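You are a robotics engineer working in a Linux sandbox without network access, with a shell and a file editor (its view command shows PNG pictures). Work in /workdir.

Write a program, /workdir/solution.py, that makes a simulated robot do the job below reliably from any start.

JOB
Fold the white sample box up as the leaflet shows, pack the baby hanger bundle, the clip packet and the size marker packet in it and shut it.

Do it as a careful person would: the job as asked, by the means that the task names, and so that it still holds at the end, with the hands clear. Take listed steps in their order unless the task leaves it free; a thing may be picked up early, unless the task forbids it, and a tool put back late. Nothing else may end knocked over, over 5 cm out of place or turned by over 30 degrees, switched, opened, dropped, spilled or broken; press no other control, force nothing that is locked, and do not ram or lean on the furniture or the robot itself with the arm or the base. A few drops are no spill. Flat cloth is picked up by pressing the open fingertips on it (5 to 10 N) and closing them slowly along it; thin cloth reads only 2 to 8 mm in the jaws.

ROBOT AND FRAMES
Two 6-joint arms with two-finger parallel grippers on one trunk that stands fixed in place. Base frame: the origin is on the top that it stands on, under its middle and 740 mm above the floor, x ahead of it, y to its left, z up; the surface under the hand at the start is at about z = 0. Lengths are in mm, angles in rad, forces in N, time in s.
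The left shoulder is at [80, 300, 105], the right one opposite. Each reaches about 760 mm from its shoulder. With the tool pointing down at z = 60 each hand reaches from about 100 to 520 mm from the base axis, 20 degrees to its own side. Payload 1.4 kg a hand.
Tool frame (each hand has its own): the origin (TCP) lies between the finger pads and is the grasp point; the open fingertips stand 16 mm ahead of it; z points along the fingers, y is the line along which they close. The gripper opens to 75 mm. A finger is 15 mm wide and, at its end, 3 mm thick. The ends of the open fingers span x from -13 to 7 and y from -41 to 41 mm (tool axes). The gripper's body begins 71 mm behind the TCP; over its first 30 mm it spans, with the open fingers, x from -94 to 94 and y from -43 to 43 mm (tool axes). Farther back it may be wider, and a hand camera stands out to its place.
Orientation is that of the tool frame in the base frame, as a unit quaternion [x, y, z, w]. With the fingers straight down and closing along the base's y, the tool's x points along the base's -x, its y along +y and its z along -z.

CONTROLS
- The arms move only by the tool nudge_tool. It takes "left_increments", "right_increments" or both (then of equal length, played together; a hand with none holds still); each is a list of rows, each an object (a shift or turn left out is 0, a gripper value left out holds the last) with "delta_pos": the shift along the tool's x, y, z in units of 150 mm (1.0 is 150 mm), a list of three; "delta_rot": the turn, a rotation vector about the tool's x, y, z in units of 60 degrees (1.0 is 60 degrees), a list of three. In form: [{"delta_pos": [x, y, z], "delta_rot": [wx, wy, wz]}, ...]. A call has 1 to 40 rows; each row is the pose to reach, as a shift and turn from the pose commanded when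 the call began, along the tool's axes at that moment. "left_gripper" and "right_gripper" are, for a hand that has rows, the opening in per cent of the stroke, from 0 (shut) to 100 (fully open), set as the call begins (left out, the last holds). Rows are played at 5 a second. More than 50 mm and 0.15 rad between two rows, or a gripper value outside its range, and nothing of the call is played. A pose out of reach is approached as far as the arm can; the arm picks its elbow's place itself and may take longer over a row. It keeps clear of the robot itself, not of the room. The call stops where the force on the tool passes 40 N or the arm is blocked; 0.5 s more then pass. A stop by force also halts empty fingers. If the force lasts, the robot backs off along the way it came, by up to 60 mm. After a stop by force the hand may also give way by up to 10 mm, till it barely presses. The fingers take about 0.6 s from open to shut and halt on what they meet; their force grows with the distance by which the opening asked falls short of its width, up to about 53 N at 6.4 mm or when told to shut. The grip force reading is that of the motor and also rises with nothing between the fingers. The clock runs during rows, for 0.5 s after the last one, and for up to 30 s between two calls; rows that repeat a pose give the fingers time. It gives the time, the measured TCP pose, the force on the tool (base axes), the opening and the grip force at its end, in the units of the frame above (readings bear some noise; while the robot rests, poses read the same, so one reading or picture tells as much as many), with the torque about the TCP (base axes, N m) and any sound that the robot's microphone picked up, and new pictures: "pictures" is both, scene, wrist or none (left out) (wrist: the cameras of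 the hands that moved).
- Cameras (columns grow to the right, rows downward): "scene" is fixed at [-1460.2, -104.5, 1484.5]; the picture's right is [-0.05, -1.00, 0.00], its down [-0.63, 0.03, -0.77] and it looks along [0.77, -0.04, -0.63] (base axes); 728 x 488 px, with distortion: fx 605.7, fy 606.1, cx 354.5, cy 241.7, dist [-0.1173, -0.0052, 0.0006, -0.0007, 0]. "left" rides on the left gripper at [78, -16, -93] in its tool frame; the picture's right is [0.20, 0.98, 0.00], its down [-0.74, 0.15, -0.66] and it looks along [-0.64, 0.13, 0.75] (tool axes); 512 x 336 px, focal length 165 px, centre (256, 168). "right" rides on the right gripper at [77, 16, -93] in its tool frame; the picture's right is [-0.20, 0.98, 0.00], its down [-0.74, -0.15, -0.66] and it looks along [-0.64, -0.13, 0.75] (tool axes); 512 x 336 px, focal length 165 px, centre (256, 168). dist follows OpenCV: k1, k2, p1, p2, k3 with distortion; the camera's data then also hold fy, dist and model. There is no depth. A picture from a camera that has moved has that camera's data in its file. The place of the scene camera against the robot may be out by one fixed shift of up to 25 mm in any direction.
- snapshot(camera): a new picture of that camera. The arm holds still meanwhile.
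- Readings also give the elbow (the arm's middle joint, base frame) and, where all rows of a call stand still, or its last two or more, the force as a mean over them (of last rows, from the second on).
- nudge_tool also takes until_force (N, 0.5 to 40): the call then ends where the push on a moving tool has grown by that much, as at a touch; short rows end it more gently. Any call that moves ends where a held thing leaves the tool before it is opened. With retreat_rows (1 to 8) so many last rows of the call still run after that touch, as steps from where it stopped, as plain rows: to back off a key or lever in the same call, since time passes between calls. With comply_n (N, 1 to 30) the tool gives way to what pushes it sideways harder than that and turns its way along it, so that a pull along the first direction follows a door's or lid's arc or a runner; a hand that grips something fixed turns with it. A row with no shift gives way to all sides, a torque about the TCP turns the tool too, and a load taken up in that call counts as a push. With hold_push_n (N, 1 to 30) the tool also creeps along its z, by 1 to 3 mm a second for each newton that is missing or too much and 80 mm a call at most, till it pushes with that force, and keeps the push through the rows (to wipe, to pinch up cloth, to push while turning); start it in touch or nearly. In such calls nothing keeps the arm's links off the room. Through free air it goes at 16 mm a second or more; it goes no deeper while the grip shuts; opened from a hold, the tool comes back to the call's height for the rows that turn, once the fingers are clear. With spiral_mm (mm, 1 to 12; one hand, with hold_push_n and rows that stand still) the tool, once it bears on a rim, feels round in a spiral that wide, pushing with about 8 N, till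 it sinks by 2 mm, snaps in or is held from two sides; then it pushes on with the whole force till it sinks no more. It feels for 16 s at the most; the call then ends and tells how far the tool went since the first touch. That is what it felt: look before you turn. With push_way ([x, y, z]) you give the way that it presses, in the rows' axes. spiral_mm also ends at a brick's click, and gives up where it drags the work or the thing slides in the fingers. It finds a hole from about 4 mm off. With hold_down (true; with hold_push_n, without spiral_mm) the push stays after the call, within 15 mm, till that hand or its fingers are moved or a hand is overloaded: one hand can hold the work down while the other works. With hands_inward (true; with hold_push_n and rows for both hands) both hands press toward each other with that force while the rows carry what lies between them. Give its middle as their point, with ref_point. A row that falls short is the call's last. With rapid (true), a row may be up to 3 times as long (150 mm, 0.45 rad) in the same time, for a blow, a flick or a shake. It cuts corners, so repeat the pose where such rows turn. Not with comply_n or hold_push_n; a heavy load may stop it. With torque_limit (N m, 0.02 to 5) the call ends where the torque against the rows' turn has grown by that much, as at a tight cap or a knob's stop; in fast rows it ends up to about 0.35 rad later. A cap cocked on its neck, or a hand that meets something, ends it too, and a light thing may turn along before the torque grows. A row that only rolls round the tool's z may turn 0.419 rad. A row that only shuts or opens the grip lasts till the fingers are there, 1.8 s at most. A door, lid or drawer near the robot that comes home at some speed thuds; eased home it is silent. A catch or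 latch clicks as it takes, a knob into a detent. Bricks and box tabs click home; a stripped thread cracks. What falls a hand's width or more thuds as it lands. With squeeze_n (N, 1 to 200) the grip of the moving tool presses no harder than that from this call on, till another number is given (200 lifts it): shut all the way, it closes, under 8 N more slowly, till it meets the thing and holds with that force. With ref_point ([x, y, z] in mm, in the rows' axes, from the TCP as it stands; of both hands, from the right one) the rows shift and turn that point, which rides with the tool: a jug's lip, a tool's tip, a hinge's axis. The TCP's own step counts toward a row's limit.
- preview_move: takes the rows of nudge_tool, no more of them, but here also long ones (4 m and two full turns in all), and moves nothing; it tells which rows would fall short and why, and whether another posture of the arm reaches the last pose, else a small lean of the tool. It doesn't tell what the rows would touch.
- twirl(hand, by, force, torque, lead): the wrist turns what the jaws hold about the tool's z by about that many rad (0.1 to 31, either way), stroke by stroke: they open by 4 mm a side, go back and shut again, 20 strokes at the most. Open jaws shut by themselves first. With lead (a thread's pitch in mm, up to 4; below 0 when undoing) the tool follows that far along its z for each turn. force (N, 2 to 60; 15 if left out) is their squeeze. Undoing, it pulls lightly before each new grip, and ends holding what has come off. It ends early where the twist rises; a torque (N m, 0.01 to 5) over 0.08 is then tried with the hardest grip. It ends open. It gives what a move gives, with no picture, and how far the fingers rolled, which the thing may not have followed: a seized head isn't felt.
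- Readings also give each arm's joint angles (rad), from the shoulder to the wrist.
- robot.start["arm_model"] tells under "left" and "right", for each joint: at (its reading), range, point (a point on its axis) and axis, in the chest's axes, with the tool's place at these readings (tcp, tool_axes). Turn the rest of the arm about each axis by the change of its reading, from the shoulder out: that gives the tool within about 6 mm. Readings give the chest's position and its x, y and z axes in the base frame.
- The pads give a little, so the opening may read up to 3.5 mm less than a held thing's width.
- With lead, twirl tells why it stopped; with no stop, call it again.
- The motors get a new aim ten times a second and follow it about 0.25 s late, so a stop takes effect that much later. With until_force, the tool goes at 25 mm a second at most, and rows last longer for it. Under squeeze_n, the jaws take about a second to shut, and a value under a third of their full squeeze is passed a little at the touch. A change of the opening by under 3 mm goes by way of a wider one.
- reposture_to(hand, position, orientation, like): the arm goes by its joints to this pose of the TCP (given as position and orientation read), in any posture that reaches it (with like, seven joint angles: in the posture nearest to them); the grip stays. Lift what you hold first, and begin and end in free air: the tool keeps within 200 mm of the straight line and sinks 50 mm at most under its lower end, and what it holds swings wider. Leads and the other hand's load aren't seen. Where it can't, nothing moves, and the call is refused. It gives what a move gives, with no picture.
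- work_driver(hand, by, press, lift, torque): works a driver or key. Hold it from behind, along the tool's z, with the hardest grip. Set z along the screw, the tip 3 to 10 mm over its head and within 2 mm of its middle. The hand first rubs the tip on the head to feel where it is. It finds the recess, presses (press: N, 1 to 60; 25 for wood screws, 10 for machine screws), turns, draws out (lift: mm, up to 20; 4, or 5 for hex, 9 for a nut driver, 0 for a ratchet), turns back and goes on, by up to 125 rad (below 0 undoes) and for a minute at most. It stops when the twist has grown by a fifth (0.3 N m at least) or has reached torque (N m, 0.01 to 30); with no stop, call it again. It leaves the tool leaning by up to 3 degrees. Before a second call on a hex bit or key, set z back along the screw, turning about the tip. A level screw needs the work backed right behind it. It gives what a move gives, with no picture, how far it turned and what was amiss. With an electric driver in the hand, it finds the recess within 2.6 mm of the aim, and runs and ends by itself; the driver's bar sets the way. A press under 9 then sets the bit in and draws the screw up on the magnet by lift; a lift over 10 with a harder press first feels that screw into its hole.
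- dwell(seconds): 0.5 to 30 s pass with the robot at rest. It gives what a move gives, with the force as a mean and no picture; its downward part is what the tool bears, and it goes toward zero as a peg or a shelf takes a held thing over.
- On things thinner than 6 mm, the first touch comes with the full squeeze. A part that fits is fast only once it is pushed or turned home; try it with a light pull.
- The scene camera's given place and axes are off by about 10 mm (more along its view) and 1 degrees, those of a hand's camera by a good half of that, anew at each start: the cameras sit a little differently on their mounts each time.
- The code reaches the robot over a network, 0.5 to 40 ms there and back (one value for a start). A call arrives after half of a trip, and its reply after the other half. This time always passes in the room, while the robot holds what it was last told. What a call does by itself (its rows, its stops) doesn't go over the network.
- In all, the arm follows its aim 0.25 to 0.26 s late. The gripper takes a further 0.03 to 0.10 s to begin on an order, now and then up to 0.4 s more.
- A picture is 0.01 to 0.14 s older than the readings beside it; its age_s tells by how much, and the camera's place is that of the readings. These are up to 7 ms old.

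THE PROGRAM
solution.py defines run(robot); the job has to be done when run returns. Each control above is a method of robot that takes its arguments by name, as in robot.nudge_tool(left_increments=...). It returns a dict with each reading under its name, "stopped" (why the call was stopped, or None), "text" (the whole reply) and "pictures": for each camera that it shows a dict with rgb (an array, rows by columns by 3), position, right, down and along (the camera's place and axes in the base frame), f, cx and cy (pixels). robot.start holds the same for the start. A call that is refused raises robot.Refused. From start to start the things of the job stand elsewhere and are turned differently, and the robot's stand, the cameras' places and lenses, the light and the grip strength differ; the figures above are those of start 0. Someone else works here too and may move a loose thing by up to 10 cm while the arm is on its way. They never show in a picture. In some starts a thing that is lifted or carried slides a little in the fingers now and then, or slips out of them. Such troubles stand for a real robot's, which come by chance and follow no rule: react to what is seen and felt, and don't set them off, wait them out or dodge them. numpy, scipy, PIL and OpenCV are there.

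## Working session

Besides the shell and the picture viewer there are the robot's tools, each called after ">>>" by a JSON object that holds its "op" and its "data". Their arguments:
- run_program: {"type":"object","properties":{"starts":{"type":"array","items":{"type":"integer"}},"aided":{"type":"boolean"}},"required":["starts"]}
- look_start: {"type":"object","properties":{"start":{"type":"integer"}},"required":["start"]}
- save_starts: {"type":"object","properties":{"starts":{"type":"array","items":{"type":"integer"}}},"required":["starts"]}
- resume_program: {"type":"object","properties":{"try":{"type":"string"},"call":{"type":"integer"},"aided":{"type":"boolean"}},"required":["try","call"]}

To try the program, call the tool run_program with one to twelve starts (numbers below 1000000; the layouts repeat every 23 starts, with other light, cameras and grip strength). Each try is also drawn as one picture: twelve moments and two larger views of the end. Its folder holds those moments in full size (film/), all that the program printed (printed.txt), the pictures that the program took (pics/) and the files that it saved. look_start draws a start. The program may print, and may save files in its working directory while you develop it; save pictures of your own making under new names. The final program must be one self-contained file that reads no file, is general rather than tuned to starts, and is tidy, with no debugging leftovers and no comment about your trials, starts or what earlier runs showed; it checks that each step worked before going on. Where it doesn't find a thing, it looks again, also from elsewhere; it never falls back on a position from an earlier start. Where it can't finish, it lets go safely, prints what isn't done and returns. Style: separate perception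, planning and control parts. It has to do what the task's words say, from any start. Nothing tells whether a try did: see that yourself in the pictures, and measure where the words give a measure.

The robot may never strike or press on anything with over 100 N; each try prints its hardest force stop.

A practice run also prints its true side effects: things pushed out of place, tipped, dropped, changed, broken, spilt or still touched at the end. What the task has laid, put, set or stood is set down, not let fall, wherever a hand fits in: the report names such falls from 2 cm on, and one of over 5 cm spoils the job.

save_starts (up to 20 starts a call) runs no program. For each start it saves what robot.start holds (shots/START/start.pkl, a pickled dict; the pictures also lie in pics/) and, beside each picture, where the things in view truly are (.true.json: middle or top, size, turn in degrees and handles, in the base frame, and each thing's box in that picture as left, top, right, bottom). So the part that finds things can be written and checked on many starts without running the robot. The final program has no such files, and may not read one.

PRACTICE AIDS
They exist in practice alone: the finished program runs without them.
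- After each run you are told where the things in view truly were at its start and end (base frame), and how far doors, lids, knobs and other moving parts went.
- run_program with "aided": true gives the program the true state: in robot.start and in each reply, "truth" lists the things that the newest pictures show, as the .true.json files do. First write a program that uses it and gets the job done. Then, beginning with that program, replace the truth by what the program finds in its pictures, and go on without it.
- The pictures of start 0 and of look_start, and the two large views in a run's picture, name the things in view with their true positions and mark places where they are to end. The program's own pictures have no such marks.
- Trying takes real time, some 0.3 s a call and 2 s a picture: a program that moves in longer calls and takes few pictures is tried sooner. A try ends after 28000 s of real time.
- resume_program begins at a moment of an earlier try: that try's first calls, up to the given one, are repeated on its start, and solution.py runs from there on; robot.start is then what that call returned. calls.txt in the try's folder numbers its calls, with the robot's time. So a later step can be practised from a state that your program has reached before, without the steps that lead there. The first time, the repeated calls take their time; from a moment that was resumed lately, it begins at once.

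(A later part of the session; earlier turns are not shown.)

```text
truly, at the end (base frame, mm): white sample box middle [546.0, -404.0, 2.0], turned 19.0 degrees; baby hanger bundle middle [536.0, -384.0, 11.0], turned 16.0 degrees; white sample box inside top [546.0, -403.0, 3.0], turned 19.0 degrees; clip packet middle [609.0, -410.0, 12.0], turned -70.0 degrees; size marker packet middle [500.0, -447.0, 12.0], turned 106.0 degrees; white sample box left lid wing middle [422.0, -374.0, 119.0], turned to 88.8 degrees (shut 90.0, open 0.0); white sample box left back ear middle [439.0, -346.0, 31.0], turned to 87.2 degrees (shut 90.0, open 0.0); white sample box lid flap middle [537.0, -376.0, 202.0], turned to 68.3 degrees (shut 90.0, open 0.0); white sample box lid middle [517.0, -318.0, 125.0], turned to 64.1 degrees (shut 90.0, open 0.0); white sample box left side middle [441.0, -441.0, 31.0], turned to 89.3 degrees (shut 90.0, open 0.0); white sample box back wall middle [511.0, -300.0, 24.0], turned to 51.1 degrees (shut 90.0, open 0.0); white sample box right lid wing middle [625.0, -305.0, 119.0], turned to 90.5 degrees (shut 90.0, open 0.0); white sample box right back ear middle [595.0, -294.0, 31.0], turned to 88.7 degrees (shut 90.0, open 0.0); white sample box wall top middle [575.0, -488.0, 60.0], turned to 79.3 degrees (shut 90.0, open 0.0); white sample box inner wall middle [574.0, -484.0, 32.0], turned to 99.8 degrees (shut 90.0, open 0.0); white sample box front wall middle [576.0, -491.0, 31.0], turned to 89.6 degrees (shut 90.0, open 0.0)
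truly, parts that move: white sample box left back ear turns from 90 (shut) to 0 (open) degrees: 0 at the start, -27.8 to 151.2 on the way, 87.2 at the end; white sample box left side turns from 90 (shut) to 0 (open) degrees: 0 at the start, 0 to 147.7 on the way, 89.3 at the end; white sample box back wall turns from 90 (shut) to 0 (open) degrees: -0 at the start, -3.1 to 90.4 on the way, 51.1 at the end; white sample box left lid wing turns from 90 (shut) to 0 (open) degrees: 0 at the start, 0 to 159.7 on the way, 88.8 at the end; white sample box left front ear turns from 90 (shut) to 0 (open) degrees: -0 at the start, -27.8 to 150.3 on the way, 89.6 at the end; white sample box lid turns from 90 (shut) to 0 (open) degrees: 0 at the start, -1 to 85.6 on the way, 64.1 at the end; white sample box front wall turns from 90 (shut) to 0 (open) degrees: -0 at the start, -0.2 to 90.5 on the way, 89.6 at the end; white sample box wall top turns from 90 (shut) to 0 (open) degrees: -0 at the start, -0.5 to 86.8 on the way, 79.3 at the end
969 trying again, as a move was stopped in row 3 (left hand): the arm was blocked (hand on something outside); the commanded pose 
1003 trying again, as a move was stopped in row 3 (left hand): the arm was blocked (hand on something outside); the commanded pose
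1020 FAIL step 12 Failure('the right hand does not get to where it is sent') [('shut', 2961), ('press_lid', 2679), ('travel', 2093
1020 sim 1861 real 3330 cpu 220 mem 268

start 32: the program ran to its end; ended at 1980 s after 1104 calls; force stops 1, the hardest at 42 N; side effects: samples flap is still touched; picture: runs/071_start32/film.png
truly, at the start (base frame, mm): white sample box middle [299.0, -267.0, 2.0], turned 37.0 degrees; baby hanger bundle middle [115.0, 161.0, 8.0], turned -147.0 degrees; clip packet middle [369.0, 235.0, 9.0], turned -100.0 degrees; size marker packet middle [620.0, -313.0, 9.0], turned -112.0 degrees; white sample box front wall middle [371.0, -364.0, 2.0], turned to -0.0 degrees (shut 90.0, open 0.0); white sample box right front ear middle [482.0, -277.0, 2.0], turned to -0.0 degrees (shut 90.0, open 0.0); white sample box wall top middle [390.0, -390.0, 2.0], turned to -0.0 degrees (shut 90.0, open 0.0); white sample box right side middle [412.0, -183.0, 2.0], turned to 0.0 degrees (shut 90.0, open 0.0); white sample box inner wall middle [409.0, -415.0, 2.0], turned to -0.0 degrees (shut 90.0, open 0.0); white sample box left front ear middle [256.0, -445.0, 2.0], turned to -0.0 degrees (shut 90.0, open 0.0); white sample box back wall middle [227.0, -170.0, 2.0], turned to -0.0 degrees (shut 90.0, open 0.0); white sample box right back ear middle [342.0, -88.0, 2.0], turned to 0.0 degrees (shut 90.0, open 0.0); white sample box left side middle [186.0, -350.0, 2.0], turned to 0.0 degrees (shut 90.0, open 0.0); leaflet middle [510.0, -26.0, 133.0], turned -45.0 degrees; white sample box left back ear middle [116.0, -256.0, 2.0], turned to 0.0 degrees (shut 90.0, open 0.0); white sample box right lid wing middle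 [260.0, 3.0, 2.0], turned to 0.0 degrees (shut 90.0, open 0.0)
truly, at the end (base frame, mm): white sample box middle [329.0, -537.0, 2.0], turned 4.0 degrees; baby hanger bundle middle [329.0, -515.0, 11.0], turned 4.0 degrees; white sample box inside top [329.0, -536.0, 3.0], turned 4.0 degrees; clip packet middle [388.0, -561.0, 12.0], turned 94.0 degrees; size marker packet middle [277.0, -570.0, 12.0], turned 95.0 degrees; white sample box lid flap middle [323.0, -447.0, 209.0], turned to 75.3 degrees (shut 90.0, open 0.0); white sample box right lid wing middle [431.0, -426.0, 121.0], turned to 84.5 degrees (shut 90.0, open 0.0); white sample box lid middle [320.0, -410.0, 121.0], turned to 63.0 degrees (shut 90.0, open 0.0); white sample box right back ear middle [406.0, -442.0, 31.0], turned to 87.5 degrees (shut 90.0, open 0.0); white sample box left lid wing middle [215.0, -441.0, 121.0], turned to 90.7 degrees (shut 90.0, open 0.0); white sample box back wall middle [321.0, -422.0, 18.0], turned to 34.9 degrees (shut 90.0, open 0.0); white sample box right side middle [441.0, -530.0, 31.0], turned to 88.7 degrees (shut 90.0, open 0.0); white sample box left back ear middle [241.0, -454.0, 31.0], turned to 87.7 degrees (shut 90.0, open 0.0); white sample box wall top middle [335.0, -626.0, 60.0], turned to 77.2 degrees (shut 90.0, open 0.0); leaflet middle [510.0, -26.0, 133.0], turned -45.0 degrees; white sample box inner wall middle [335.0, -622.0, 33.0], turned to 101.9 degrees (shut 90.0, open 0.0)
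truly, parts that move: white sample box front wall turns from 90 (shut) to 0 (open) degrees: -0 at the start, -0.1 to 90.5 on the way, 89.7 at the end; white sample box right front ear turns from 90 (shut) to 0 (open) degrees: -0 at the start, -29.7 to 143 on the way, 89.6 at the end; white sample box wall top turns from 90 (shut) to 0 (open) degrees: -0 at the start, -0.8 to 82 on the way, 77.2 at the end; white sample box right side turns from 90 (shut) to 0 (open) degrees: 0 at the start, 0 to 148.6 on the way, 88.7 at the end; white sample box inner wall turns from 90 (shut) to 0 (open) degrees: -0 at the start, -0 to 127 on the way, 101.9 at the end; white sample box left front ear turns from 90 (shut) to 0 (open) degrees: -0 at the start, -27.8 to 148.5 on the way, 89.6 at the end; white sample box back wall turns from 90 (shut) to 0 (open) degrees: -0 at the start, -3.6 to 90.4 on the way, 34.9 at the end; white sample box right back ear turns from 90 (shut) to 0 (open) degrees: 0 at the start, -30.1 to 150.3 on the way, 87.5 at the end
1080 trying again, as the box is not to be seen
1093 trying again, as the box is not to be seen
1104 FAIL step 12 Failure('the box is not to be seen') [('shut', 2960), ('until', 2798), ('repeat', 2794), ('look', 2234)]
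1104 sim 1980 real 3555 cpu 251 mem 269

start 33: the program ran to its end; ended at 2092 s after 1141 calls; force stops 2, the hardest at 40 N; side effects: samples lid is still touched; picture: runs/071_start33/film.png
truly, at the start (base frame, mm): white sample box middle [252.0, -427.0, 2.0], turned 31.0 degrees; baby hanger bundle middle [244.0, 160.0, 8.0], turned 177.0 degrees; white sample box inside top [251.0, -426.0, 3.0], turned 31.0 degrees; clip packet middle [584.0, 19.0, 9.0], turned -81.0 degrees; size marker packet middle [509.0, -701.0, 9.0], turned 96.0 degrees; white sample box left front ear middle [193.0, -601.0, 2.0], turned to -0.0 degrees (shut 90.0, open 0.0); white sample box left side middle [132.0, -500.0, 2.0], turned to 0.0 degrees (shut 90.0, open 0.0); white sample box front wall middle [315.0, -531.0, 2.0], turned to -0.0 degrees (shut 90.0, open 0.0); white sample box wall top middle [331.0, -558.0, 2.0], turned to -0.0 degrees (shut 90.0, open 0.0); white sample box inner wall middle [348.0, -586.0, 2.0], turned to -0.0 degrees (shut 90.0, open 0.0); white sample box left back ear middle [71.0, -399.0, 2.0], turned to 0.0 degrees (shut 90.0, open 0.0); white sample box right front ear middle [433.0, -455.0, 2.0], turned to -0.0 degrees (shut 90.0, open 0.0); white sample box back wall middle [190.0, -324.0, 2.0], turned to -0.0 degrees (shut 90.0, open 0.0); white sample box right side middle [373.0, -355.0, 2.0], turned to 0.0 degrees (shut 90.0, open 0.0); white sample box left lid wing middle [17.0, -289.0, 2.0], turned to 0.0 degrees (shut 90.0, open 0.0); white sample box right back ear middle [312.0, -254.0, 2.0], turned to 0.0 degrees (shut 90.0, open 0.0)
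truly, at the end (base frame, mm): white sample box middle [331.0, -379.0, 2.0], turned 42.0 degrees; baby hanger bundle middle [317.0, -366.0, 11.0], turned 42.0 degrees; white sample box inside top [330.0, -378.0, 3.0], turned 42.0 degrees; clip packet middle [640.0, -12.0, 9.0], turned -89.0 degrees; size marker packet middle [255.0, 46.0, 9.0], turned -151.0 degrees; white sample box left lid wing middle [240.0, -436.0, 117.0], turned to 94.3 degrees (shut 90.0, open 0.0); white sample box right lid wing middle [397.0, -294.0, 117.0], turned to 92.0 degrees (shut 90.0, open 0.0); white sample box lid middle [304.0, -350.0, 128.0], turned to 38.3 degrees (shut 90.0, open 0.0); white sample box lid flap middle [356.0, -407.0, 199.0], turned to 48.1 degrees (shut 90.0, open 0.0); white sample box left side middle [248.0, -455.0, 31.0], turned to 88.9 degrees (shut 90.0, open 0.0); white sample box left back ear middle [210.0, -369.0, 31.0], turned to 89.5 degrees (shut 90.0, open 0.0); white sample box right side middle [414.0, -305.0, 31.0], turned to 89.5 degrees (shut 90.0, open 0.0); white sample box back wall middle [269.0, -311.0, 31.0], turned to 89.1 degrees (shut 90.0, open 0.0); white sample box wall top middle [390.0, -445.0, 60.0], turned to 83.0 degrees (shut 90.0, open 0.0); white sample box inner wall middle [388.0, -442.0, 32.0], turned to 96.2 degrees (shut 90.0, open 0.0); white sample box front wall middle [392.0, -448.0, 31.0], turned to 89.6 degrees (shut 90.0, open 0.0)
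truly, parts that move: white sample box left front ear turns from 90 (shut) to 0 (open) degrees: -0 at the start, -27.8 to 151.3 on the way, 89.6 at the end; white sample box left side turns from 90 (shut) to 0 (open) degrees: 0 at the start, 0 to 147.9 on the way, 88.9 at the end; white sample box front wall turns from 90 (shut) to 0 (open) degrees: -0 at the start, -0.2 to 90.5 on the way, 89.6 at the end; white sample box wall top turns from 90 (shut) to 0 (open) degrees: -0 at the start, -0.6 to 85.1 on the way, 83 at the end; white sample box inner wall turns from 90 (shut) to 0 (open) degrees: -0 at the start, -0 to 127.8 on the way, 96.2 at the end; white sample box left back ear turns from 90 (shut) to 0 (open) degrees: 0 at the start, -27.8 to 151.4 on the way, 89.5 at the end; white sample box right front ear turns from 90 (shut) to 0 (open) degrees: -0 at the start, -29.5 to 149.4 on the way, 89.6 at the end; white sample box back wall turns from 90 (shut) to 0 (open) degrees: -0 at the start, -9.6 to 90.4 on the way, 89.1 at the end
1126 trying again, as the right hand cannot reach where it is needed
1136 trying again, as the right hand cannot reach where it is needed
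1141 FAIL step 12 Failure('4 tries did not do it') [('shut', 2960), ('until', 2799)]
1141 sim 2092 real 3473 cpu 276 mem 273

start 35: the program ran to its end; ended at 2091 s after 1175 calls; force stops 0; side effects: samples lid is still touched; picture: runs/071_start35/film.png
truly, at the start (base frame, mm): white sample box middle [320.0, -315.0, 2.0], turned 53.0 degrees; baby hanger bundle middle [210.0, 102.0, 8.0], turned 49.0 degrees; white sample box inside top [319.0, -314.0, 3.0], turned 53.0 degrees; clip packet middle [310.0, 314.0, 9.0], turned -21.0 degrees; size marker packet middle [537.0, -549.0, 9.0], turned -139.0 degrees; white sample box right side middle [405.0, -203.0, 2.0], turned to 0.0 degrees (shut 90.0, open 0.0); white sample box front wall middle [417.0, -388.0, 2.0], turned to -0.0 degrees (shut 90.0, open 0.0); white sample box right front ear middle [499.0, -274.0, 2.0], turned to -0.0 degrees (shut 90.0, open 0.0); white sample box wall top middle [443.0, -408.0, 2.0], turned to -0.0 degrees (shut 90.0, open 0.0); white sample box inner wall middle [468.0, -427.0, 2.0], turned to -0.0 degrees (shut 90.0, open 0.0); white sample box back wall middle [224.0, -242.0, 2.0], turned to -0.0 degrees (shut 90.0, open 0.0); white sample box right back ear middle [311.0, -132.0, 2.0], turned to 0.0 degrees (shut 90.0, open 0.0); leaflet middle [572.0, -137.0, 133.0], turned -34.0 degrees; white sample box left side middle [236.0, -427.0, 2.0], turned to 0.0 degrees (shut 90.0, open 0.0); white sample box left front ear middle [330.0, -498.0, 2.0], turned to -0.0 degrees (shut 90.0, open 0.0); white sample box left back ear middle [142.0, -356.0, 2.0], turned to 0.0 degrees (shut 90.0, open 0.0)
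truly, at the end (base frame, mm): white sample box middle [306.0, -325.0, 1.0], turned 23.0 degrees; baby hanger bundle middle [305.0, -330.0, 11.0], turned 22.0 degrees; white sample box inside top [305.0, -324.0, 3.0], turned 23.0 degrees; clip packet middle [381.0, -338.0, 12.0], turned -67.0 degrees; size marker packet middle [269.0, -381.0, 12.0], turned 111.0 degrees; white sample box lid middle [283.0, -270.0, 66.0], turned to 124.9 degrees (shut 90.0, open 0.0); white sample box lid flap middle [321.0, -360.0, 80.0], turned to 68.2 degrees (shut 90.0, open 0.0); white sample box back wall middle [261.0, -218.0, 17.0], turned to 33.4 degrees (shut 90.0, open 0.0); white sample box wall top middle [340.0, -407.0, 60.0], turned to 82.5 degrees (shut 90.0, open 0.0); white sample box left front ear middle [264.0, -439.0, 31.0], turned to 89.9 degrees (shut 90.0, open 0.0); white sample box inner wall middle [339.0, -403.0, 32.0], turned to 96.7 degrees (shut 90.0, open 0.0); white sample box right lid wing middle [381.0, -242.0, 46.0], turned to 103.9 degrees (shut 90.0, open 0.0); white sample box front wall middle [342.0, -410.0, 31.0], turned to 89.6 degrees (shut 90.0, open 0.0); white sample box right back ear middle [383.0, -229.0, 31.0], turned to 172.0 degrees (shut 90.0, open 0.0); white sample box left lid wing middle [194.0, -320.0, 46.0], turned to 103.8 degrees (shut 90.0, open 0.0); white sample box left side middle [203.0, -369.0, 31.0], turned to 88.7 degrees (shut 90.0, open 0.0)
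truly, parts that move: white sample box right side turns from 90 (shut) to 0 (open) degrees: 0 at the start, 0 to 149.6 on the way, 88.7 at the end; white sample box front wall turns from 90 (shut) to 0 (open) degrees: -0 at the start, -0.2 to 90.6 on the way, 89.6 at the end; white sample box right front ear turns from 90 (shut) to 0 (open) degrees: -0 at the start, -34.1 to 147.3 on the way, 89.9 at the end; white sample box wall top turns from 90 (shut) to 0 (open) degrees: -0 at the start, -0.6 to 87.5 on the way, 82.5 at the end; white sample box inner wall turns from 90 (shut) to 0 (open) degrees: -0 at the start, -0 to 128.3 on the way, 96.7 at the end; white sample box back wall turns from 90 (shut) to 0 (open) degrees: -0 at the start, -2.4 to 90.4 on the way, 33.4 at the end; white sample box right back ear turns from 90 (shut) to 0 (open) degrees: 0 at the start, -34.4 to 172 on the way, 172 at the end; white sample box left side turns from 90 (shut) to 0 (open) degrees: 0 at the start, 0 to 147.4 on the way, 88.7 at the end
992 trying again, as the left hand does not get to where it is sent
1111   !! left hand out of reach, approached as far as the arm can: row 1 (row 1: the arm can't take that pose from this posture; 
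1175 FAIL step 12 Failure('4 tries did not do it') [('shut', 2960), ('until', 2799)]
1175 sim 2090 real 3942 cpu 253 mem 273

start 36: the program ran to its end; ended at 1975 s after 1094 calls; force stops 0; side effects: samples lid is still touched; samples flap is still touched; picture: runs/071_start36/film.png
truly, at the start (base frame, mm): white sample box middle [295.0, -389.0, 2.0], turned 64.0 degrees; baby hanger bundle middle [161.0, 82.0, 8.0], turned 67.0 degrees; white sample box inside top [294.0, -388.0, 3.0], turned 64.0 degrees; clip packet middle [262.0, 243.0, 9.0], turned -54.0 degrees; size marker packet middle [612.0, -472.0, 9.0], turned 32.0 degrees; white sample box right side middle [356.0, -262.0, 2.0], turned to 0.0 degrees (shut 90.0, open 0.0); white sample box right front ear middle [462.0, -313.0, 2.0], turned to -0.0 degrees (shut 90.0, open 0.0); white sample box front wall middle [404.0, -441.0, 2.0], turned to -0.0 degrees (shut 90.0, open 0.0); white sample box wall top middle [434.0, -455.0, 2.0], turned to -0.0 degrees (shut 90.0, open 0.0); leaflet middle [517.0, -117.0, 133.0], turned -30.0 degrees; white sample box right back ear middle [250.0, -211.0, 2.0], turned to 0.0 degrees (shut 90.0, open 0.0); white sample box inner wall middle [462.0, -469.0, 2.0], turned to -0.0 degrees (shut 90.0, open 0.0); white sample box back wall middle [186.0, -336.0, 2.0], turned to -0.0 degrees (shut 90.0, open 0.0); white sample box left side middle [235.0, -516.0, 2.0], turned to 0.0 degrees (shut 90.0, open 0.0); white sample box left front ear middle [341.0, -566.0, 2.0], turned to -0.0 degrees (shut 90.0, open 0.0); white sample box right lid wing middle [135.0, -168.0, 2.0], turned to 0.0 degrees (shut 90.0, open 0.0)
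truly, at the end (base frame, mm): white sample box middle [277.0, -298.0, 2.0], turned 31.0 degrees; baby hanger bundle middle [310.0, -280.0, 11.0], turned 53.0 degrees; white sample box inside top [276.0, -297.0, 3.0], turned 31.0 degrees; clip packet middle [370.0, -284.0, 12.0], turned -59.0 degrees; size marker packet middle [335.0, -337.0, 12.0], turned 31.0 degrees; white sample box lid flap middle [241.0, -240.0, 186.0], turned to 80.2 degrees (shut 90.0, open 0.0); white sample box right lid wing middle [320.0, -160.0, 103.0], turned to 86.8 degrees (shut 90.0, open 0.0); white sample box lid middle [216.0, -196.0, 107.0], turned to 84.8 degrees (shut 90.0, open 0.0); white sample box right side middle [373.0, -241.0, 31.0], turned to 89.6 degrees (shut 90.0, open 0.0); white sample box wall top middle [322.0, -374.0, 60.0], turned to 80.7 degrees (shut 90.0, open 0.0); white sample box right back ear middle [301.0, -180.0, 31.0], turned to 87.9 degrees (shut 90.0, open 0.0); white sample box left lid wing middle [136.0, -270.0, 103.0], turned to 92.7 degrees (shut 90.0, open 0.0); white sample box inner wall middle [320.0, -371.0, 32.0], turned to 98.5 degrees (shut 90.0, open 0.0); white sample box front wall middle [324.0, -377.0, 31.0], turned to 89.6 degrees (shut 90.0, open 0.0); white sample box back wall middle [216.0, -197.0, 13.0], turned to 22.7 degrees (shut 90.0, open 0.0); white sample box left back ear middle [161.0, -264.0, 30.0], turned to 88.3 degrees (shut 90.0, open 0.0)
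truly, parts that move: white sample box right side turns from 90 (shut) to 0 (open) degrees: 0 at the start, 0 to 149.2 on the way, 89.6 at the end; white sample box right front ear turns from 90 (shut) to 0 (open) degrees: -0 at the start, -32.3 to 151.2 on the way, 89.6 at the end; white sample box front wall turns from 90 (shut) to 0 (open) degrees: -0 at the start, -0.1 to 90.5 on the way, 89.6 at the end; white sample box wall top turns from 90 (shut) to 0 (open) degrees: -0 at the start, -0.4 to 85.7 on the way, 80.7 at the end; white sample box right back ear turns from 90 (shut) to 0 (open) degrees: 0 at the start, -32.7 to 150.5 on the way, 87.9 at the end; white sample box inner wall turns from 90 (shut) to 0 (open) degrees: -0 at the start, -0 to 127.4 on the way, 98.5 at the end; white sample box back wall turns from 90 (shut) to 0 (open) degrees: -0 at the start, -4.8 to 90.4 on the way, 22.7 at the end; white sample box left side turns from 90 (shut) to 0 (open) degrees: 0 at the start, 0 to 148 on the way, 91 at the end
1049 trying again, as a move fell short
1080 trying again, as no free path for the right arm
1094 FAIL step 12 Failure('4 tries did not do it') [('shut', 2960), ('until', 2799)]
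1094 sim 1975 real 3516 cpu 253 mem 264

start 38: the program ran to its end; ended at 1998 s after 1183 calls; force stops 0; side effects: samples lid is still touched; picture: runs/071_start38/film.png
truly, at the start (base frame, mm): white sample box middle [250.0, -364.0, 2.0], turned 30.0 degrees; baby hanger bundle middle [192.0, 119.0, 8.0], turned -97.0 degrees; white sample box inside top [249.0, -363.0, 3.0], turned 30.0 degrees; clip packet middle [436.0, 196.0, 9.0], turned -116.0 degrees; size marker packet middle [452.0, -606.0, 9.0], turned 115.0 degrees; white sample box right side middle [371.0, -293.0, 2.0], turned to 0.0 degrees (shut 90.0, open 0.0); white sample box right front ear middle [430.0, -395.0, 2.0], turned to -0.0 degrees (shut 90.0, open 0.0); white sample box right back ear middle [311.0, -192.0, 2.0], turned to 0.0 degrees (shut 90.0, open 0.0); white sample box front wall middle [311.0, -469.0, 2.0], turned to -0.0 degrees (shut 90.0, open 0.0); white sample box back wall middle [188.0, -260.0, 2.0], turned to -0.0 degrees (shut 90.0, open 0.0); white sample box wall top middle [327.0, -496.0, 2.0], turned to -0.0 degrees (shut 90.0, open 0.0); leaflet middle [592.0, -124.0, 133.0], turned -46.0 degrees; white sample box inner wall middle [343.0, -524.0, 2.0], turned to -0.0 degrees (shut 90.0, open 0.0); white sample box right lid wing middle [240.0, -92.0, 2.0], turned to 0.0 degrees (shut 90.0, open 0.0); white sample box lid middle [130.0, -161.0, 2.0], turned to 0.0 degrees (shut 90.0, open 0.0); white sample box left side middle [128.0, -436.0, 2.0], turned to 0.0 degrees (shut 90.0, open 0.0)
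truly, at the end (base frame, mm): white sample box middle [362.0, -256.0, 2.0], turned -28.0 degrees; baby hanger bundle middle [374.0, -248.0, 11.0], turned -27.0 degrees; white sample box inside top [363.0, -254.0, 3.0], turned -28.0 degrees; clip packet middle [393.0, -314.0, 12.0], turned 62.0 degrees; size marker packet middle [298.0, -252.0, 12.0], turned 62.0 degrees; white sample box left lid wing middle [276.0, -189.0, 103.0], turned to 89.4 degrees (shut 90.0, open 0.0); white sample box lid middle [379.0, -224.0, 118.0], turned to 55.7 degrees (shut 90.0, open 0.0); white sample box wall top middle [320.0, -334.0, 60.0], turned to 79.3 degrees (shut 90.0, open 0.0); white sample box lid flap middle [338.0, -299.0, 165.0], turned to 69.9 degrees (shut 90.0, open 0.0); white sample box front wall middle [318.0, -336.0, 31.0], turned to 89.6 degrees (shut 90.0, open 0.0); white sample box inner wall middle [322.0, -330.0, 32.0], turned to 99.8 degrees (shut 90.0, open 0.0); white sample box left back ear middle [331.0, -138.0, 31.0], turned to 89.0 degrees (shut 90.0, open 0.0); white sample box left side middle [263.0, -203.0, 31.0], turned to 89.2 degrees (shut 90.0, open 0.0); white sample box back wall middle [407.0, -171.0, 30.0], turned to 81.7 degrees (shut 90.0, open 0.0); white sample box right lid wing middle [465.0, -291.0, 103.0], turned to 88.0 degrees (shut 90.0, open 0.0); white sample box right back ear middle [477.0, -217.0, 31.0], turned to 89.0 degrees (shut 90.0, open 0.0)
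truly, parts that move: white sample box right side turns from 90 (shut) to 0 (open) degrees: 0 at the start, 0 to 149.2 on the way, 89 at the end; white sample box right front ear turns from 90 (shut) to 0 (open) degrees: -0 at the start, -32.6 to 146.7 on the way, 89.6 at the end; white sample box right back ear turns from 90 (shut) to 0 (open) degrees: 0 at the start, -33 to 151.5 on the way, 89 at the end; white sample box front wall turns from 90 (shut) to 0 (open) degrees: -0 at the start, -0.2 to 90.5 on the way, 89.6 at the end; white sample box back wall turns from 90 (shut) to 0 (open) degrees: -0 at the start, -3.2 to 90.4 on the way, 81.7 at the end; white sample box wall top turns from 90 (shut) to 0 (open) degrees: -0 at the start, -0.4 to 81.4 on the way, 79.3 at the end; white sample box inner wall turns from 90 (shut) to 0 (open) degrees: -0 at the start, -0.2 to 126.5 on the way, 99.8 at the end; white sample box right lid wing turns from 90 (shut) to 0 (open) degrees: 0 at the start, 0 to 160 on the way, 88 at the end
1112 trying again, as a move was stopped in row 2 (left hand): the arm was blocked (hand on something outside); the commanded pose
1166 trying again, as the left hand cannot reach where it is needed
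1183 FAIL step 12 Failure('4 tries did not do it') [('shut', 2960), ('until', 2799)]
1183 sim 1998 real 3456 cpu 207 mem 271

start 40: the program ran to its end; ended at 1954 s after 1173 calls; force stops 0; side effects: samples lid is still touched; picture: runs/071_start40/film.png
truly, at the start (base frame, mm): white sample box middle [255.0, -413.0, 2.0], turned 56.0 degrees; baby hanger bundle middle [251.0, 11.0, 8.0], turned 47.0 degrees; white sample box inside top [254.0, -412.0, 3.0], turned 56.0 degrees; clip packet middle [391.0, 124.0, 9.0], turned -124.0 degrees; size marker packet middle [578.0, -511.0, 9.0], turned 41.0 degrees; white sample box left front ear middle [274.0, -596.0, 2.0], turned to -0.0 degrees (shut 90.0, open 0.0); white sample box left side middle [176.0, -530.0, 2.0], turned to 0.0 degrees (shut 90.0, open 0.0); white sample box left back ear middle [79.0, -464.0, 2.0], turned to 0.0 degrees (shut 90.0, open 0.0); white sample box front wall middle [355.0, -481.0, 2.0], turned to -0.0 degrees (shut 90.0, open 0.0); white sample box wall top middle [382.0, -499.0, 2.0], turned to -0.0 degrees (shut 90.0, open 0.0); white sample box inner wall middle [409.0, -517.0, 2.0], turned to -0.0 degrees (shut 90.0, open 0.0); white sample box back wall middle [155.0, -346.0, 2.0], turned to -0.0 degrees (shut 90.0, open 0.0); white sample box left lid wing middle [-16.0, -387.0, 2.0], turned to 0.0 degrees (shut 90.0, open 0.0); white sample box right front ear middle [431.0, -363.0, 2.0], turned to -0.0 degrees (shut 90.0, open 0.0); white sample box right side middle [334.0, -297.0, 2.0], turned to 0.0 degrees (shut 90.0, open 0.0); white sample box lid middle [59.0, -281.0, 2.0], turned to 0.0 degrees (shut 90.0, open 0.0)
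truly, at the end (base frame, mm): white sample box middle [329.0, -307.0, 1.0], turned 33.0 degrees; baby hanger bundle middle [319.0, -291.0, 11.0], turned 33.0 degrees; white sample box inside top [328.0, -305.0, 3.0], turned 33.0 degrees; clip packet middle [387.0, -303.0, 12.0], turned 123.0 degrees; size marker packet middle [289.0, -360.0, 12.0], turned -56.0 degrees; white sample box back wall middle [278.0, -229.0, 31.0], turned to 87.9 degrees (shut 90.0, open 0.0); white sample box lid middle [324.0, -300.0, 76.0], turned to 81.4 degrees (shut 90.0, open 0.0); white sample box right back ear middle [349.0, -188.0, 31.0], turned to 89.5 degrees (shut 90.0, open 0.0); white sample box left back ear middle [212.0, -278.0, 31.0], turned to 89.5 degrees (shut 90.0, open 0.0); white sample box lid flap middle [373.0, -373.0, 67.0], turned to 94.1 degrees (shut 90.0, open 0.0); white sample box right lid wing middle [418.0, -247.0, 54.0], turned to 89.1 degrees (shut 90.0, open 0.0); white sample box wall top middle [378.0, -381.0, 60.0], turned to 80.2 degrees (shut 90.0, open 0.0); white sample box left lid wing middle [239.0, -365.0, 54.0], turned to 89.6 degrees (shut 90.0, open 0.0); white sample box right side middle [423.0, -245.0, 31.0], turned to 89.4 degrees (shut 90.0, open 0.0); white sample box left side middle [236.0, -368.0, 31.0], turned to 89.3 degrees (shut 90.0, open 0.0); white sample box inner wall middle [376.0, -378.0, 32.0], turned to 99.0 degrees (shut 90.0, open 0.0)
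truly, parts that move: white sample box left front ear turns from 90 (shut) to 0 (open) degrees: -0 at the start, -27.5 to 151.1 on the way, 89.6 at the end; white sample box left side turns from 90 (shut) to 0 (open) degrees: 0 at the start, 0 to 147.5 on the way, 89.3 at the end; white sample box left back ear turns from 90 (shut) to 0 (open) degrees: 0 at the start, -27.8 to 150.7 on the way, 89.5 at the end; white sample box front wall turns from 90 (shut) to 0 (open) degrees: -0 at the start, -0.2 to 90.6 on the way, 89.6 at the end; white sample box wall top turns from 90 (shut) to 0 (open) degrees: -0 at the start, -0.7 to 82.6 on the way, 80.2 at the end; white sample box inner wall turns from 90 (shut) to 0 (open) degrees: -0 at the start, -0 to 127.6 on the way, 99 at the end; white sample box back wall turns from 90 (shut) to 0 (open) degrees: -0 at the start, -2.4 to 90.4 on the way, 87.9 at the end; white sample box left lid wing turns from 90 (shut) to 0 (open) degrees: 0 at the start, 0 to 158.5 on the way, 89.6 at the end
781   !! right hand out of reach, approached as far as the arm can: row 1 (row 1: the arm would meet the robot's body; short by 12
781 trying again, as a move fell short
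1173 FAIL step 12 Failure('4 tries did not do it') [('shut', 2960), ('until', 2799)]
1173 sim 1954 real 3374 cpu 181 mem 269

start 41: the program ran to its end; ended at 1115 s after 651 calls; force stops 0; side effects: none; picture: runs/071_start41/film.png
truly, at the start (base frame, mm): white sample box middle [322.0, -309.0, 2.0], turned 74.0 degrees; baby hanger bundle middle [209.0, 102.0, 8.0], turned 174.0 degrees; white sample box inside top [321.0, -309.0, 3.0], turned 74.0 degrees; clip packet middle [396.0, 238.0, 9.0], turned -93.0 degrees; size marker packet middle [615.0, -361.0, 9.0], turned 149.0 degrees; white sample box front wall middle [439.0, -342.0, 2.0], turned to -0.0 degrees (shut 90.0, open 0.0); white sample box wall top middle [470.0, -350.0, 2.0], turned to -0.0 degrees (shut 90.0, open 0.0); white sample box right front ear middle [473.0, -206.0, 2.0], turned to -0.0 degrees (shut 90.0, open 0.0); white sample box inner wall middle [501.0, -359.0, 2.0], turned to -0.0 degrees (shut 90.0, open 0.0); white sample box right side middle [360.0, -174.0, 2.0], turned to 0.0 degrees (shut 90.0, open 0.0); white sample box left front ear middle [398.0, -476.0, 2.0], turned to -0.0 degrees (shut 90.0, open 0.0); white sample box left side middle [285.0, -445.0, 2.0], turned to 0.0 degrees (shut 90.0, open 0.0); white sample box back wall middle [206.0, -277.0, 2.0], turned to -0.0 degrees (shut 90.0, open 0.0); white sample box right back ear middle [247.0, -143.0, 2.0], turned to 0.0 degrees (shut 90.0, open 0.0); leaflet middle [585.0, -99.0, 133.0], turned -41.0 degrees; white sample box left back ear middle [171.0, -413.0, 2.0], turned to 0.0 degrees (shut 90.0, open 0.0)
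truly, at the end (base frame, mm): white sample box middle [609.0, -256.0, 2.0], turned 58.0 degrees; baby hanger bundle middle [209.0, 102.0, 8.0], turned 174.0 degrees; white sample box inside top [608.0, -255.0, 3.0], turned 58.0 degrees; clip packet middle [396.0, 238.0, 9.0], turned -93.0 degrees; size marker packet middle [689.0, -373.0, 9.0], turned 151.0 degrees; white sample box lid flap middle [314.0, -73.0, 2.0], turned to 1.1 degrees (shut 90.0, open 0.0); white sample box left lid wing middle [337.0, -240.0, 2.0], turned to 0.2 degrees (shut 90.0, open 0.0); white sample box lid middle [409.0, -131.0, 2.0], turned to -0.0 degrees (shut 90.0, open 0.0); white sample box right lid wing middle [474.0, -19.0, 2.0], turned to 0.3 degrees (shut 90.0, open 0.0); white sample box back wall middle [507.0, -192.0, 2.0], turned to 0.0 degrees (shut 90.0, open 0.0); white sample box left back ear middle [489.0, -278.0, 30.0], turned to 85.0 degrees (shut 90.0, open 0.0); white sample box right back ear middle [574.0, -137.0, 31.0], turned to 82.0 degrees (shut 90.0, open 0.0); white sample box left side middle [551.0, -350.0, 31.0], turned to 90.1 degrees (shut 90.0, open 0.0)
truly, parts that move: white sample box front wall turns from 90 (shut) to 0 (open) degrees: -0 at the start, -0.2 to 90.5 on the way, 89.6 at the end; white sample box wall top turns from 90 (shut) to 0 (open) degrees: -0 at the start, -1.7 to 88.8 on the way, 82.6 at the end; white sample box right front ear turns from 90 (shut) to 0 (open) degrees: -0 at the start, -31.2 to 147.4 on the way, 89.6 at the end; white sample box inner wall turns from 90 (shut) to 0 (open) degrees: -0 at the start, -0.1 to 126.8 on the way, 96.6 at the end; white sample box right side turns from 90 (shut) to 0 (open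) degrees: 0 at the start, 0 to 148.9 on the way, 89.9 at the end; white sample box left front ear turns from 90 (shut) to 0 (open) degrees: -0 at the start, -27.4 to 151.5 on the way, 89.6 at the end; white sample box left side turns from 90 (shut) to 0 (open) degrees: 0 at the start, 0 to 147.5 on the way, 90.1 at the end; white sample box back wall turns from 90 (shut) to 0 (open) degrees: -0 at the start, -3.3 to 3.5 on the way, 0 at the end
649   !! left hand out of reach, approached as far as the arm can: row 8 (row 8: the arm would meet the other arm; short by 5.0 mm
651 trying again, as a move fell short
651 FAIL step 8 KeyError('size marker packet') [('fold_wings', 2916), ('make_room', 2858), ('until', 2798), ('repeat', 2789), ('cl
651 sim 1115 real 1995 cpu 133 mem 252

start 44: the program ran to its end; ended at 1726 s after 1020 calls; force stops 0; side effects: samples flap is still touched; picture: runs/071_start44/film.png
truly, at the start (base frame, mm): white sample box middle [300.0, -313.0, 2.0], turned 43.0 degrees; baby hanger bundle middle [110.0, 155.0, 8.0], turned 38.0 degrees; white sample box inside top [299.0, -312.0, 3.0], turned 43.0 degrees; clip packet middle [301.0, 288.0, 9.0], turned 57.0 degrees; size marker packet middle [507.0, -499.0, 9.0], turned 155.0 degrees; white sample box right side middle [403.0, -217.0, 2.0], turned to 0.0 degrees (shut 90.0, open 0.0); white sample box right front ear middle [483.0, -304.0, 2.0], turned to -0.0 degrees (shut 90.0, open 0.0); white sample box front wall middle [382.0, -402.0, 2.0], turned to -0.0 degrees (shut 90.0, open 0.0); white sample box wall top middle [404.0, -425.0, 2.0], turned to -0.0 degrees (shut 90.0, open 0.0); white sample box inner wall middle [426.0, -449.0, 2.0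], turned to -0.0 degrees (shut 90.0, open 0.0); white sample box right back ear middle [323.0, -131.0, 2.0], turned to 0.0 degrees (shut 90.0, open 0.0); white sample box back wall middle [218.0, -225.0, 2.0], turned to -0.0 degrees (shut 90.0, open 0.0); leaflet middle [530.0, -84.0, 133.0], turned -47.0 degrees; white sample box left side middle [197.0, -409.0, 2.0], turned to 0.0 degrees (shut 90.0, open 0.0); white sample box left front ear middle [277.0, -495.0, 2.0], turned to -0.0 degrees (shut 90.0, open 0.0); white sample box left back ear middle [117.0, -323.0, 2.0], turned to 0.0 degrees (shut 90.0, open 0.0)
truly, at the end (base frame, mm): white sample box middle [554.0, -492.0, 2.0], turned -4.0 degrees; baby hanger bundle middle [110.0, 155.0, 8.0], turned 38.0 degrees; white sample box inside top [554.0, -490.0, 3.0], turned -4.0 degrees; clip packet middle [301.0, 288.0, 9.0], turned 57.0 degrees; size marker packet middle [256.0, 77.0, 9.0], turned -151.0 degrees; white sample box left lid wing middle [455.0, -364.0, 135.0], turned to 88.2 degrees (shut 90.0, open 0.0); white sample box lid flap middle [563.0, -361.0, 226.0], turned to 67.0 degrees (shut 90.0, open 0.0); white sample box lid middle [564.0, -350.0, 128.0], turned to 38.7 degrees (shut 90.0, open 0.0); white sample box left back ear middle [478.0, -397.0, 31.0], turned to 87.2 degrees (shut 90.0, open 0.0); white sample box left side middle [442.0, -484.0, 31.0], turned to 89.3 degrees (shut 90.0, open 0.0); white sample box back wall middle [562.0, -380.0, 22.0], turned to 44.7 degrees (shut 90.0, open 0.0); white sample box right lid wing middle [669.0, -379.0, 135.0], turned to 91.5 degrees (shut 90.0, open 0.0); leaflet middle [530.0, -84.0, 133.0], turned -47.0 degrees; white sample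 box wall top middle [547.0, -580.0, 60.0], turned to 82.7 degrees (shut 90.0, open 0.0); white sample box right back ear middle [642.0, -409.0, 31.0], turned to 87.6 degrees (shut 90.0, open 0.0); white sample box inner wall middle [548.0, -577.0, 32.0], turned to 96.6 degrees (shut 90.0, open 0.0)
truly, parts that move: white sample box right side turns from 90 (shut) to 0 (open) degrees: 0 at the start, 0 to 148.9 on the way, 89.8 at the end; white sample box right front ear turns from 90 (shut) to 0 (open) degrees: -0 at the start, -31.1 to 150.8 on the way, 89.6 at the end; white sample box front wall turns from 90 (shut) to 0 (open) degrees: -0 at the start, -0.2 to 90.5 on the way, 89.6 at the end; white sample box wall top turns from 90 (shut) to 0 (open) degrees: -0 at the start, -1.9 to 84.2 on the way, 82.7 at the end; white sample box inner wall turns from 90 (shut) to 0 (open) degrees: -0 at the start, -0 to 126.9 on the way, 96.6 at the end; white sample box right back ear turns from 90 (shut) to 0 (open) degrees: 0 at the start, -31.5 to 151.1 on the way, 87.6 at the end; white sample box back wall turns from 90 (shut) to 0 (open) degrees: -0 at the start, -5.4 to 90.4 on the way, 44.7 at the end; white sample box left side turns from 90 (shut) to 0 (open) degrees: 0 at the start, 0 to 147.4 on the way, 89.3 at the end
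995 trying again, as the left hand cannot reach where it is needed
1009 trying again, as the box is not to be seen
1020 FAIL step 12 Failure('the box is not to be seen') [('shut', 2960), ('until', 2798), ('repeat', 2794), ('look', 2234)]
1020 sim 1726 real 3026 cpu 188 mem 264

start 45: the program ran to its end; ended at 1774 s after 1015 calls; force stops 1, the hardest at 40 N; side effects: samples lid is still touched; picture: runs/071_start45/film.png
truly, at the start (base frame, mm): white sample box middle [319.0, -384.0, 2.0], turned 65.0 degrees; baby hanger bundle middle [278.0, 171.0, 8.0], turned 139.0 degrees; white sample box inside top [318.0, -383.0, 3.0], turned 65.0 degrees; clip packet middle [197.0, 347.0, 9.0], turned -28.0 degrees; size marker packet middle [450.0, -638.0, 9.0], turned 173.0 degrees; white sample box right side middle [378.0, -256.0, 2.0], turned to 0.0 degrees (shut 90.0, open 0.0); white sample box right front ear middle [485.0, -305.0, 2.0], turned to -0.0 degrees (shut 90.0, open 0.0); leaflet middle [513.0, -141.0, 133.0], turned -42.0 degrees; white sample box front wall middle [429.0, -434.0, 2.0], turned to -0.0 degrees (shut 90.0, open 0.0); white sample box right back ear middle [271.0, -207.0, 2.0], turned to 0.0 degrees (shut 90.0, open 0.0); white sample box wall top middle [458.0, -448.0, 2.0], turned to -0.0 degrees (shut 90.0, open 0.0); white sample box inner wall middle [487.0, -461.0, 2.0], turned to -0.0 degrees (shut 90.0, open 0.0); white sample box back wall middle [209.0, -333.0, 2.0], turned to -0.0 degrees (shut 90.0, open 0.0); white sample box left side middle [260.0, -512.0, 2.0], turned to 0.0 degrees (shut 90.0, open 0.0); white sample box left front ear middle [367.0, -561.0, 2.0], turned to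 -0.0 degrees (shut 90.0, open 0.0); white sample box right lid wing middle [155.0, -166.0, 2.0], turned to 0.0 degrees (shut 90.0, open 0.0)
truly, at the end (base frame, mm): white sample box middle [261.0, -489.0, 2.0], turned 1.0 degrees; baby hanger bundle middle [262.0, -466.0, 11.0], turned 2.0 degrees; white sample box inside top [261.0, -488.0, 3.0], turned 1.0 degrees; clip packet middle [323.0, -510.0, 12.0], turned -87.0 degrees; size marker packet middle [210.0, -515.0, 12.0], turned 93.0 degrees; white sample box lid flap middle [257.0, -279.0, 179.0], turned to 88.5 degrees (shut 90.0, open 0.0); white sample box lid middle [257.0, -300.0, 91.0], turned to 47.4 degrees (shut 90.0, open 0.0); white sample box left lid wing middle [151.0, -320.0, 106.0], turned to 89.6 degrees (shut 90.0, open 0.0); white sample box left back ear middle [177.0, -402.0, 31.0], turned to 88.1 degrees (shut 90.0, open 0.0); white sample box left side middle [149.0, -492.0, 31.0], turned to 89.1 degrees (shut 90.0, open 0.0); white sample box right lid wing middle [365.0, -315.0, 106.0], turned to 88.2 degrees (shut 90.0, open 0.0); white sample box back wall middle [259.0, -369.0, 8.0], turned to 13.8 degrees (shut 90.0, open 0.0); white sample box wall top middle [263.0, -578.0, 60.0], turned to 82.4 degrees (shut 90.0, open 0.0); white sample box inner wall middle [263.0, -574.0, 32.0], turned to 96.8 degrees (shut 90.0, open 0.0); white sample box right back ear middle [342.0, -398.0, 31.0], turned to 87.7 degrees (shut 90.0, open 0.0); white sample box front wall middle [263.0, -581.0, 31.0], turned to 89.6 degrees (shut 90.0, open 0.0)
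truly, parts that move: white sample box right side turns from 90 (shut) to 0 (open) degrees: 0 at the start, 0 to 149.3 on the way, 89.8 at the end; white sample box right front ear turns from 90 (shut) to 0 (open) degrees: -0 at the start, -32.8 to 152.6 on the way, 89.6 at the end; white sample box front wall turns from 90 (shut) to 0 (open) degrees: -0 at the start, -0.1 to 91 on the way, 89.6 at the end; white sample box right back ear turns from 90 (shut) to 0 (open) degrees: 0 at the start, -33.2 to 151 on the way, 87.7 at the end; white sample box wall top turns from 90 (shut) to 0 (open) degrees: -0 at the start, -1 to 89.3 on the way, 82.4 at the end; white sample box inner wall turns from 90 (shut) to 0 (open) degrees: -0 at the start, -0 to 126.2 on the way, 96.8 at the end; white sample box back wall turns from 90 (shut) to 0 (open) degrees: -0 at the start, -4.1 to 90.4 on the way, 13.8 at the end; white sample box left side turns from 90 (shut) to 0 (open) degrees: 0 at the start, 0 to 146.4 on the way, 89.1 at the end
990 trying again, as the box is not to be seen
1004 trying again, as the box is not to be seen
1015 FAIL step 12 Failure('the box is not to be seen') [('shut', 2960), ('until', 2798), ('repeat', 2794), ('look', 2234)]
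1015 sim 1774 real 3141 cpu 199 mem 264
```

```bash
cd /workdir && cat g.sh && for s in 23 29 30 32 33 35 36 38 40 44 45; do echo -n "$s: "; grep -n "^== " runs/071_start$s/full.txt | tail -4 | tr '\n' ' ' | cut -c1-250; echo; done
```

```text
#!/bin/sh
# usage: g.sh run from to [width]   (compact log)
awk -v a=$2 -v b=$3 '$1>=a&&$1<=b' /workdir/runs/$1/full.txt | grep -av 'travel\|back_off\|> pin\|l:pin' | sed 's/\([lr]\):[a-z_]*:[0-9][0-9]/\1/; s/tip//; s/  */ /g; s/!! .*click.*/CLICK/; s/doubt.*err/err/; s/cpu.*//; s/Style(along=/S(/; s/lean=//; s/flip=//; s/; the commanded.*//' | cut -c1-${4:-105}
23: 
29: 
30: 
32: 
33: 
35: 
36: 
38: 
40: 
44: 
45: 
```

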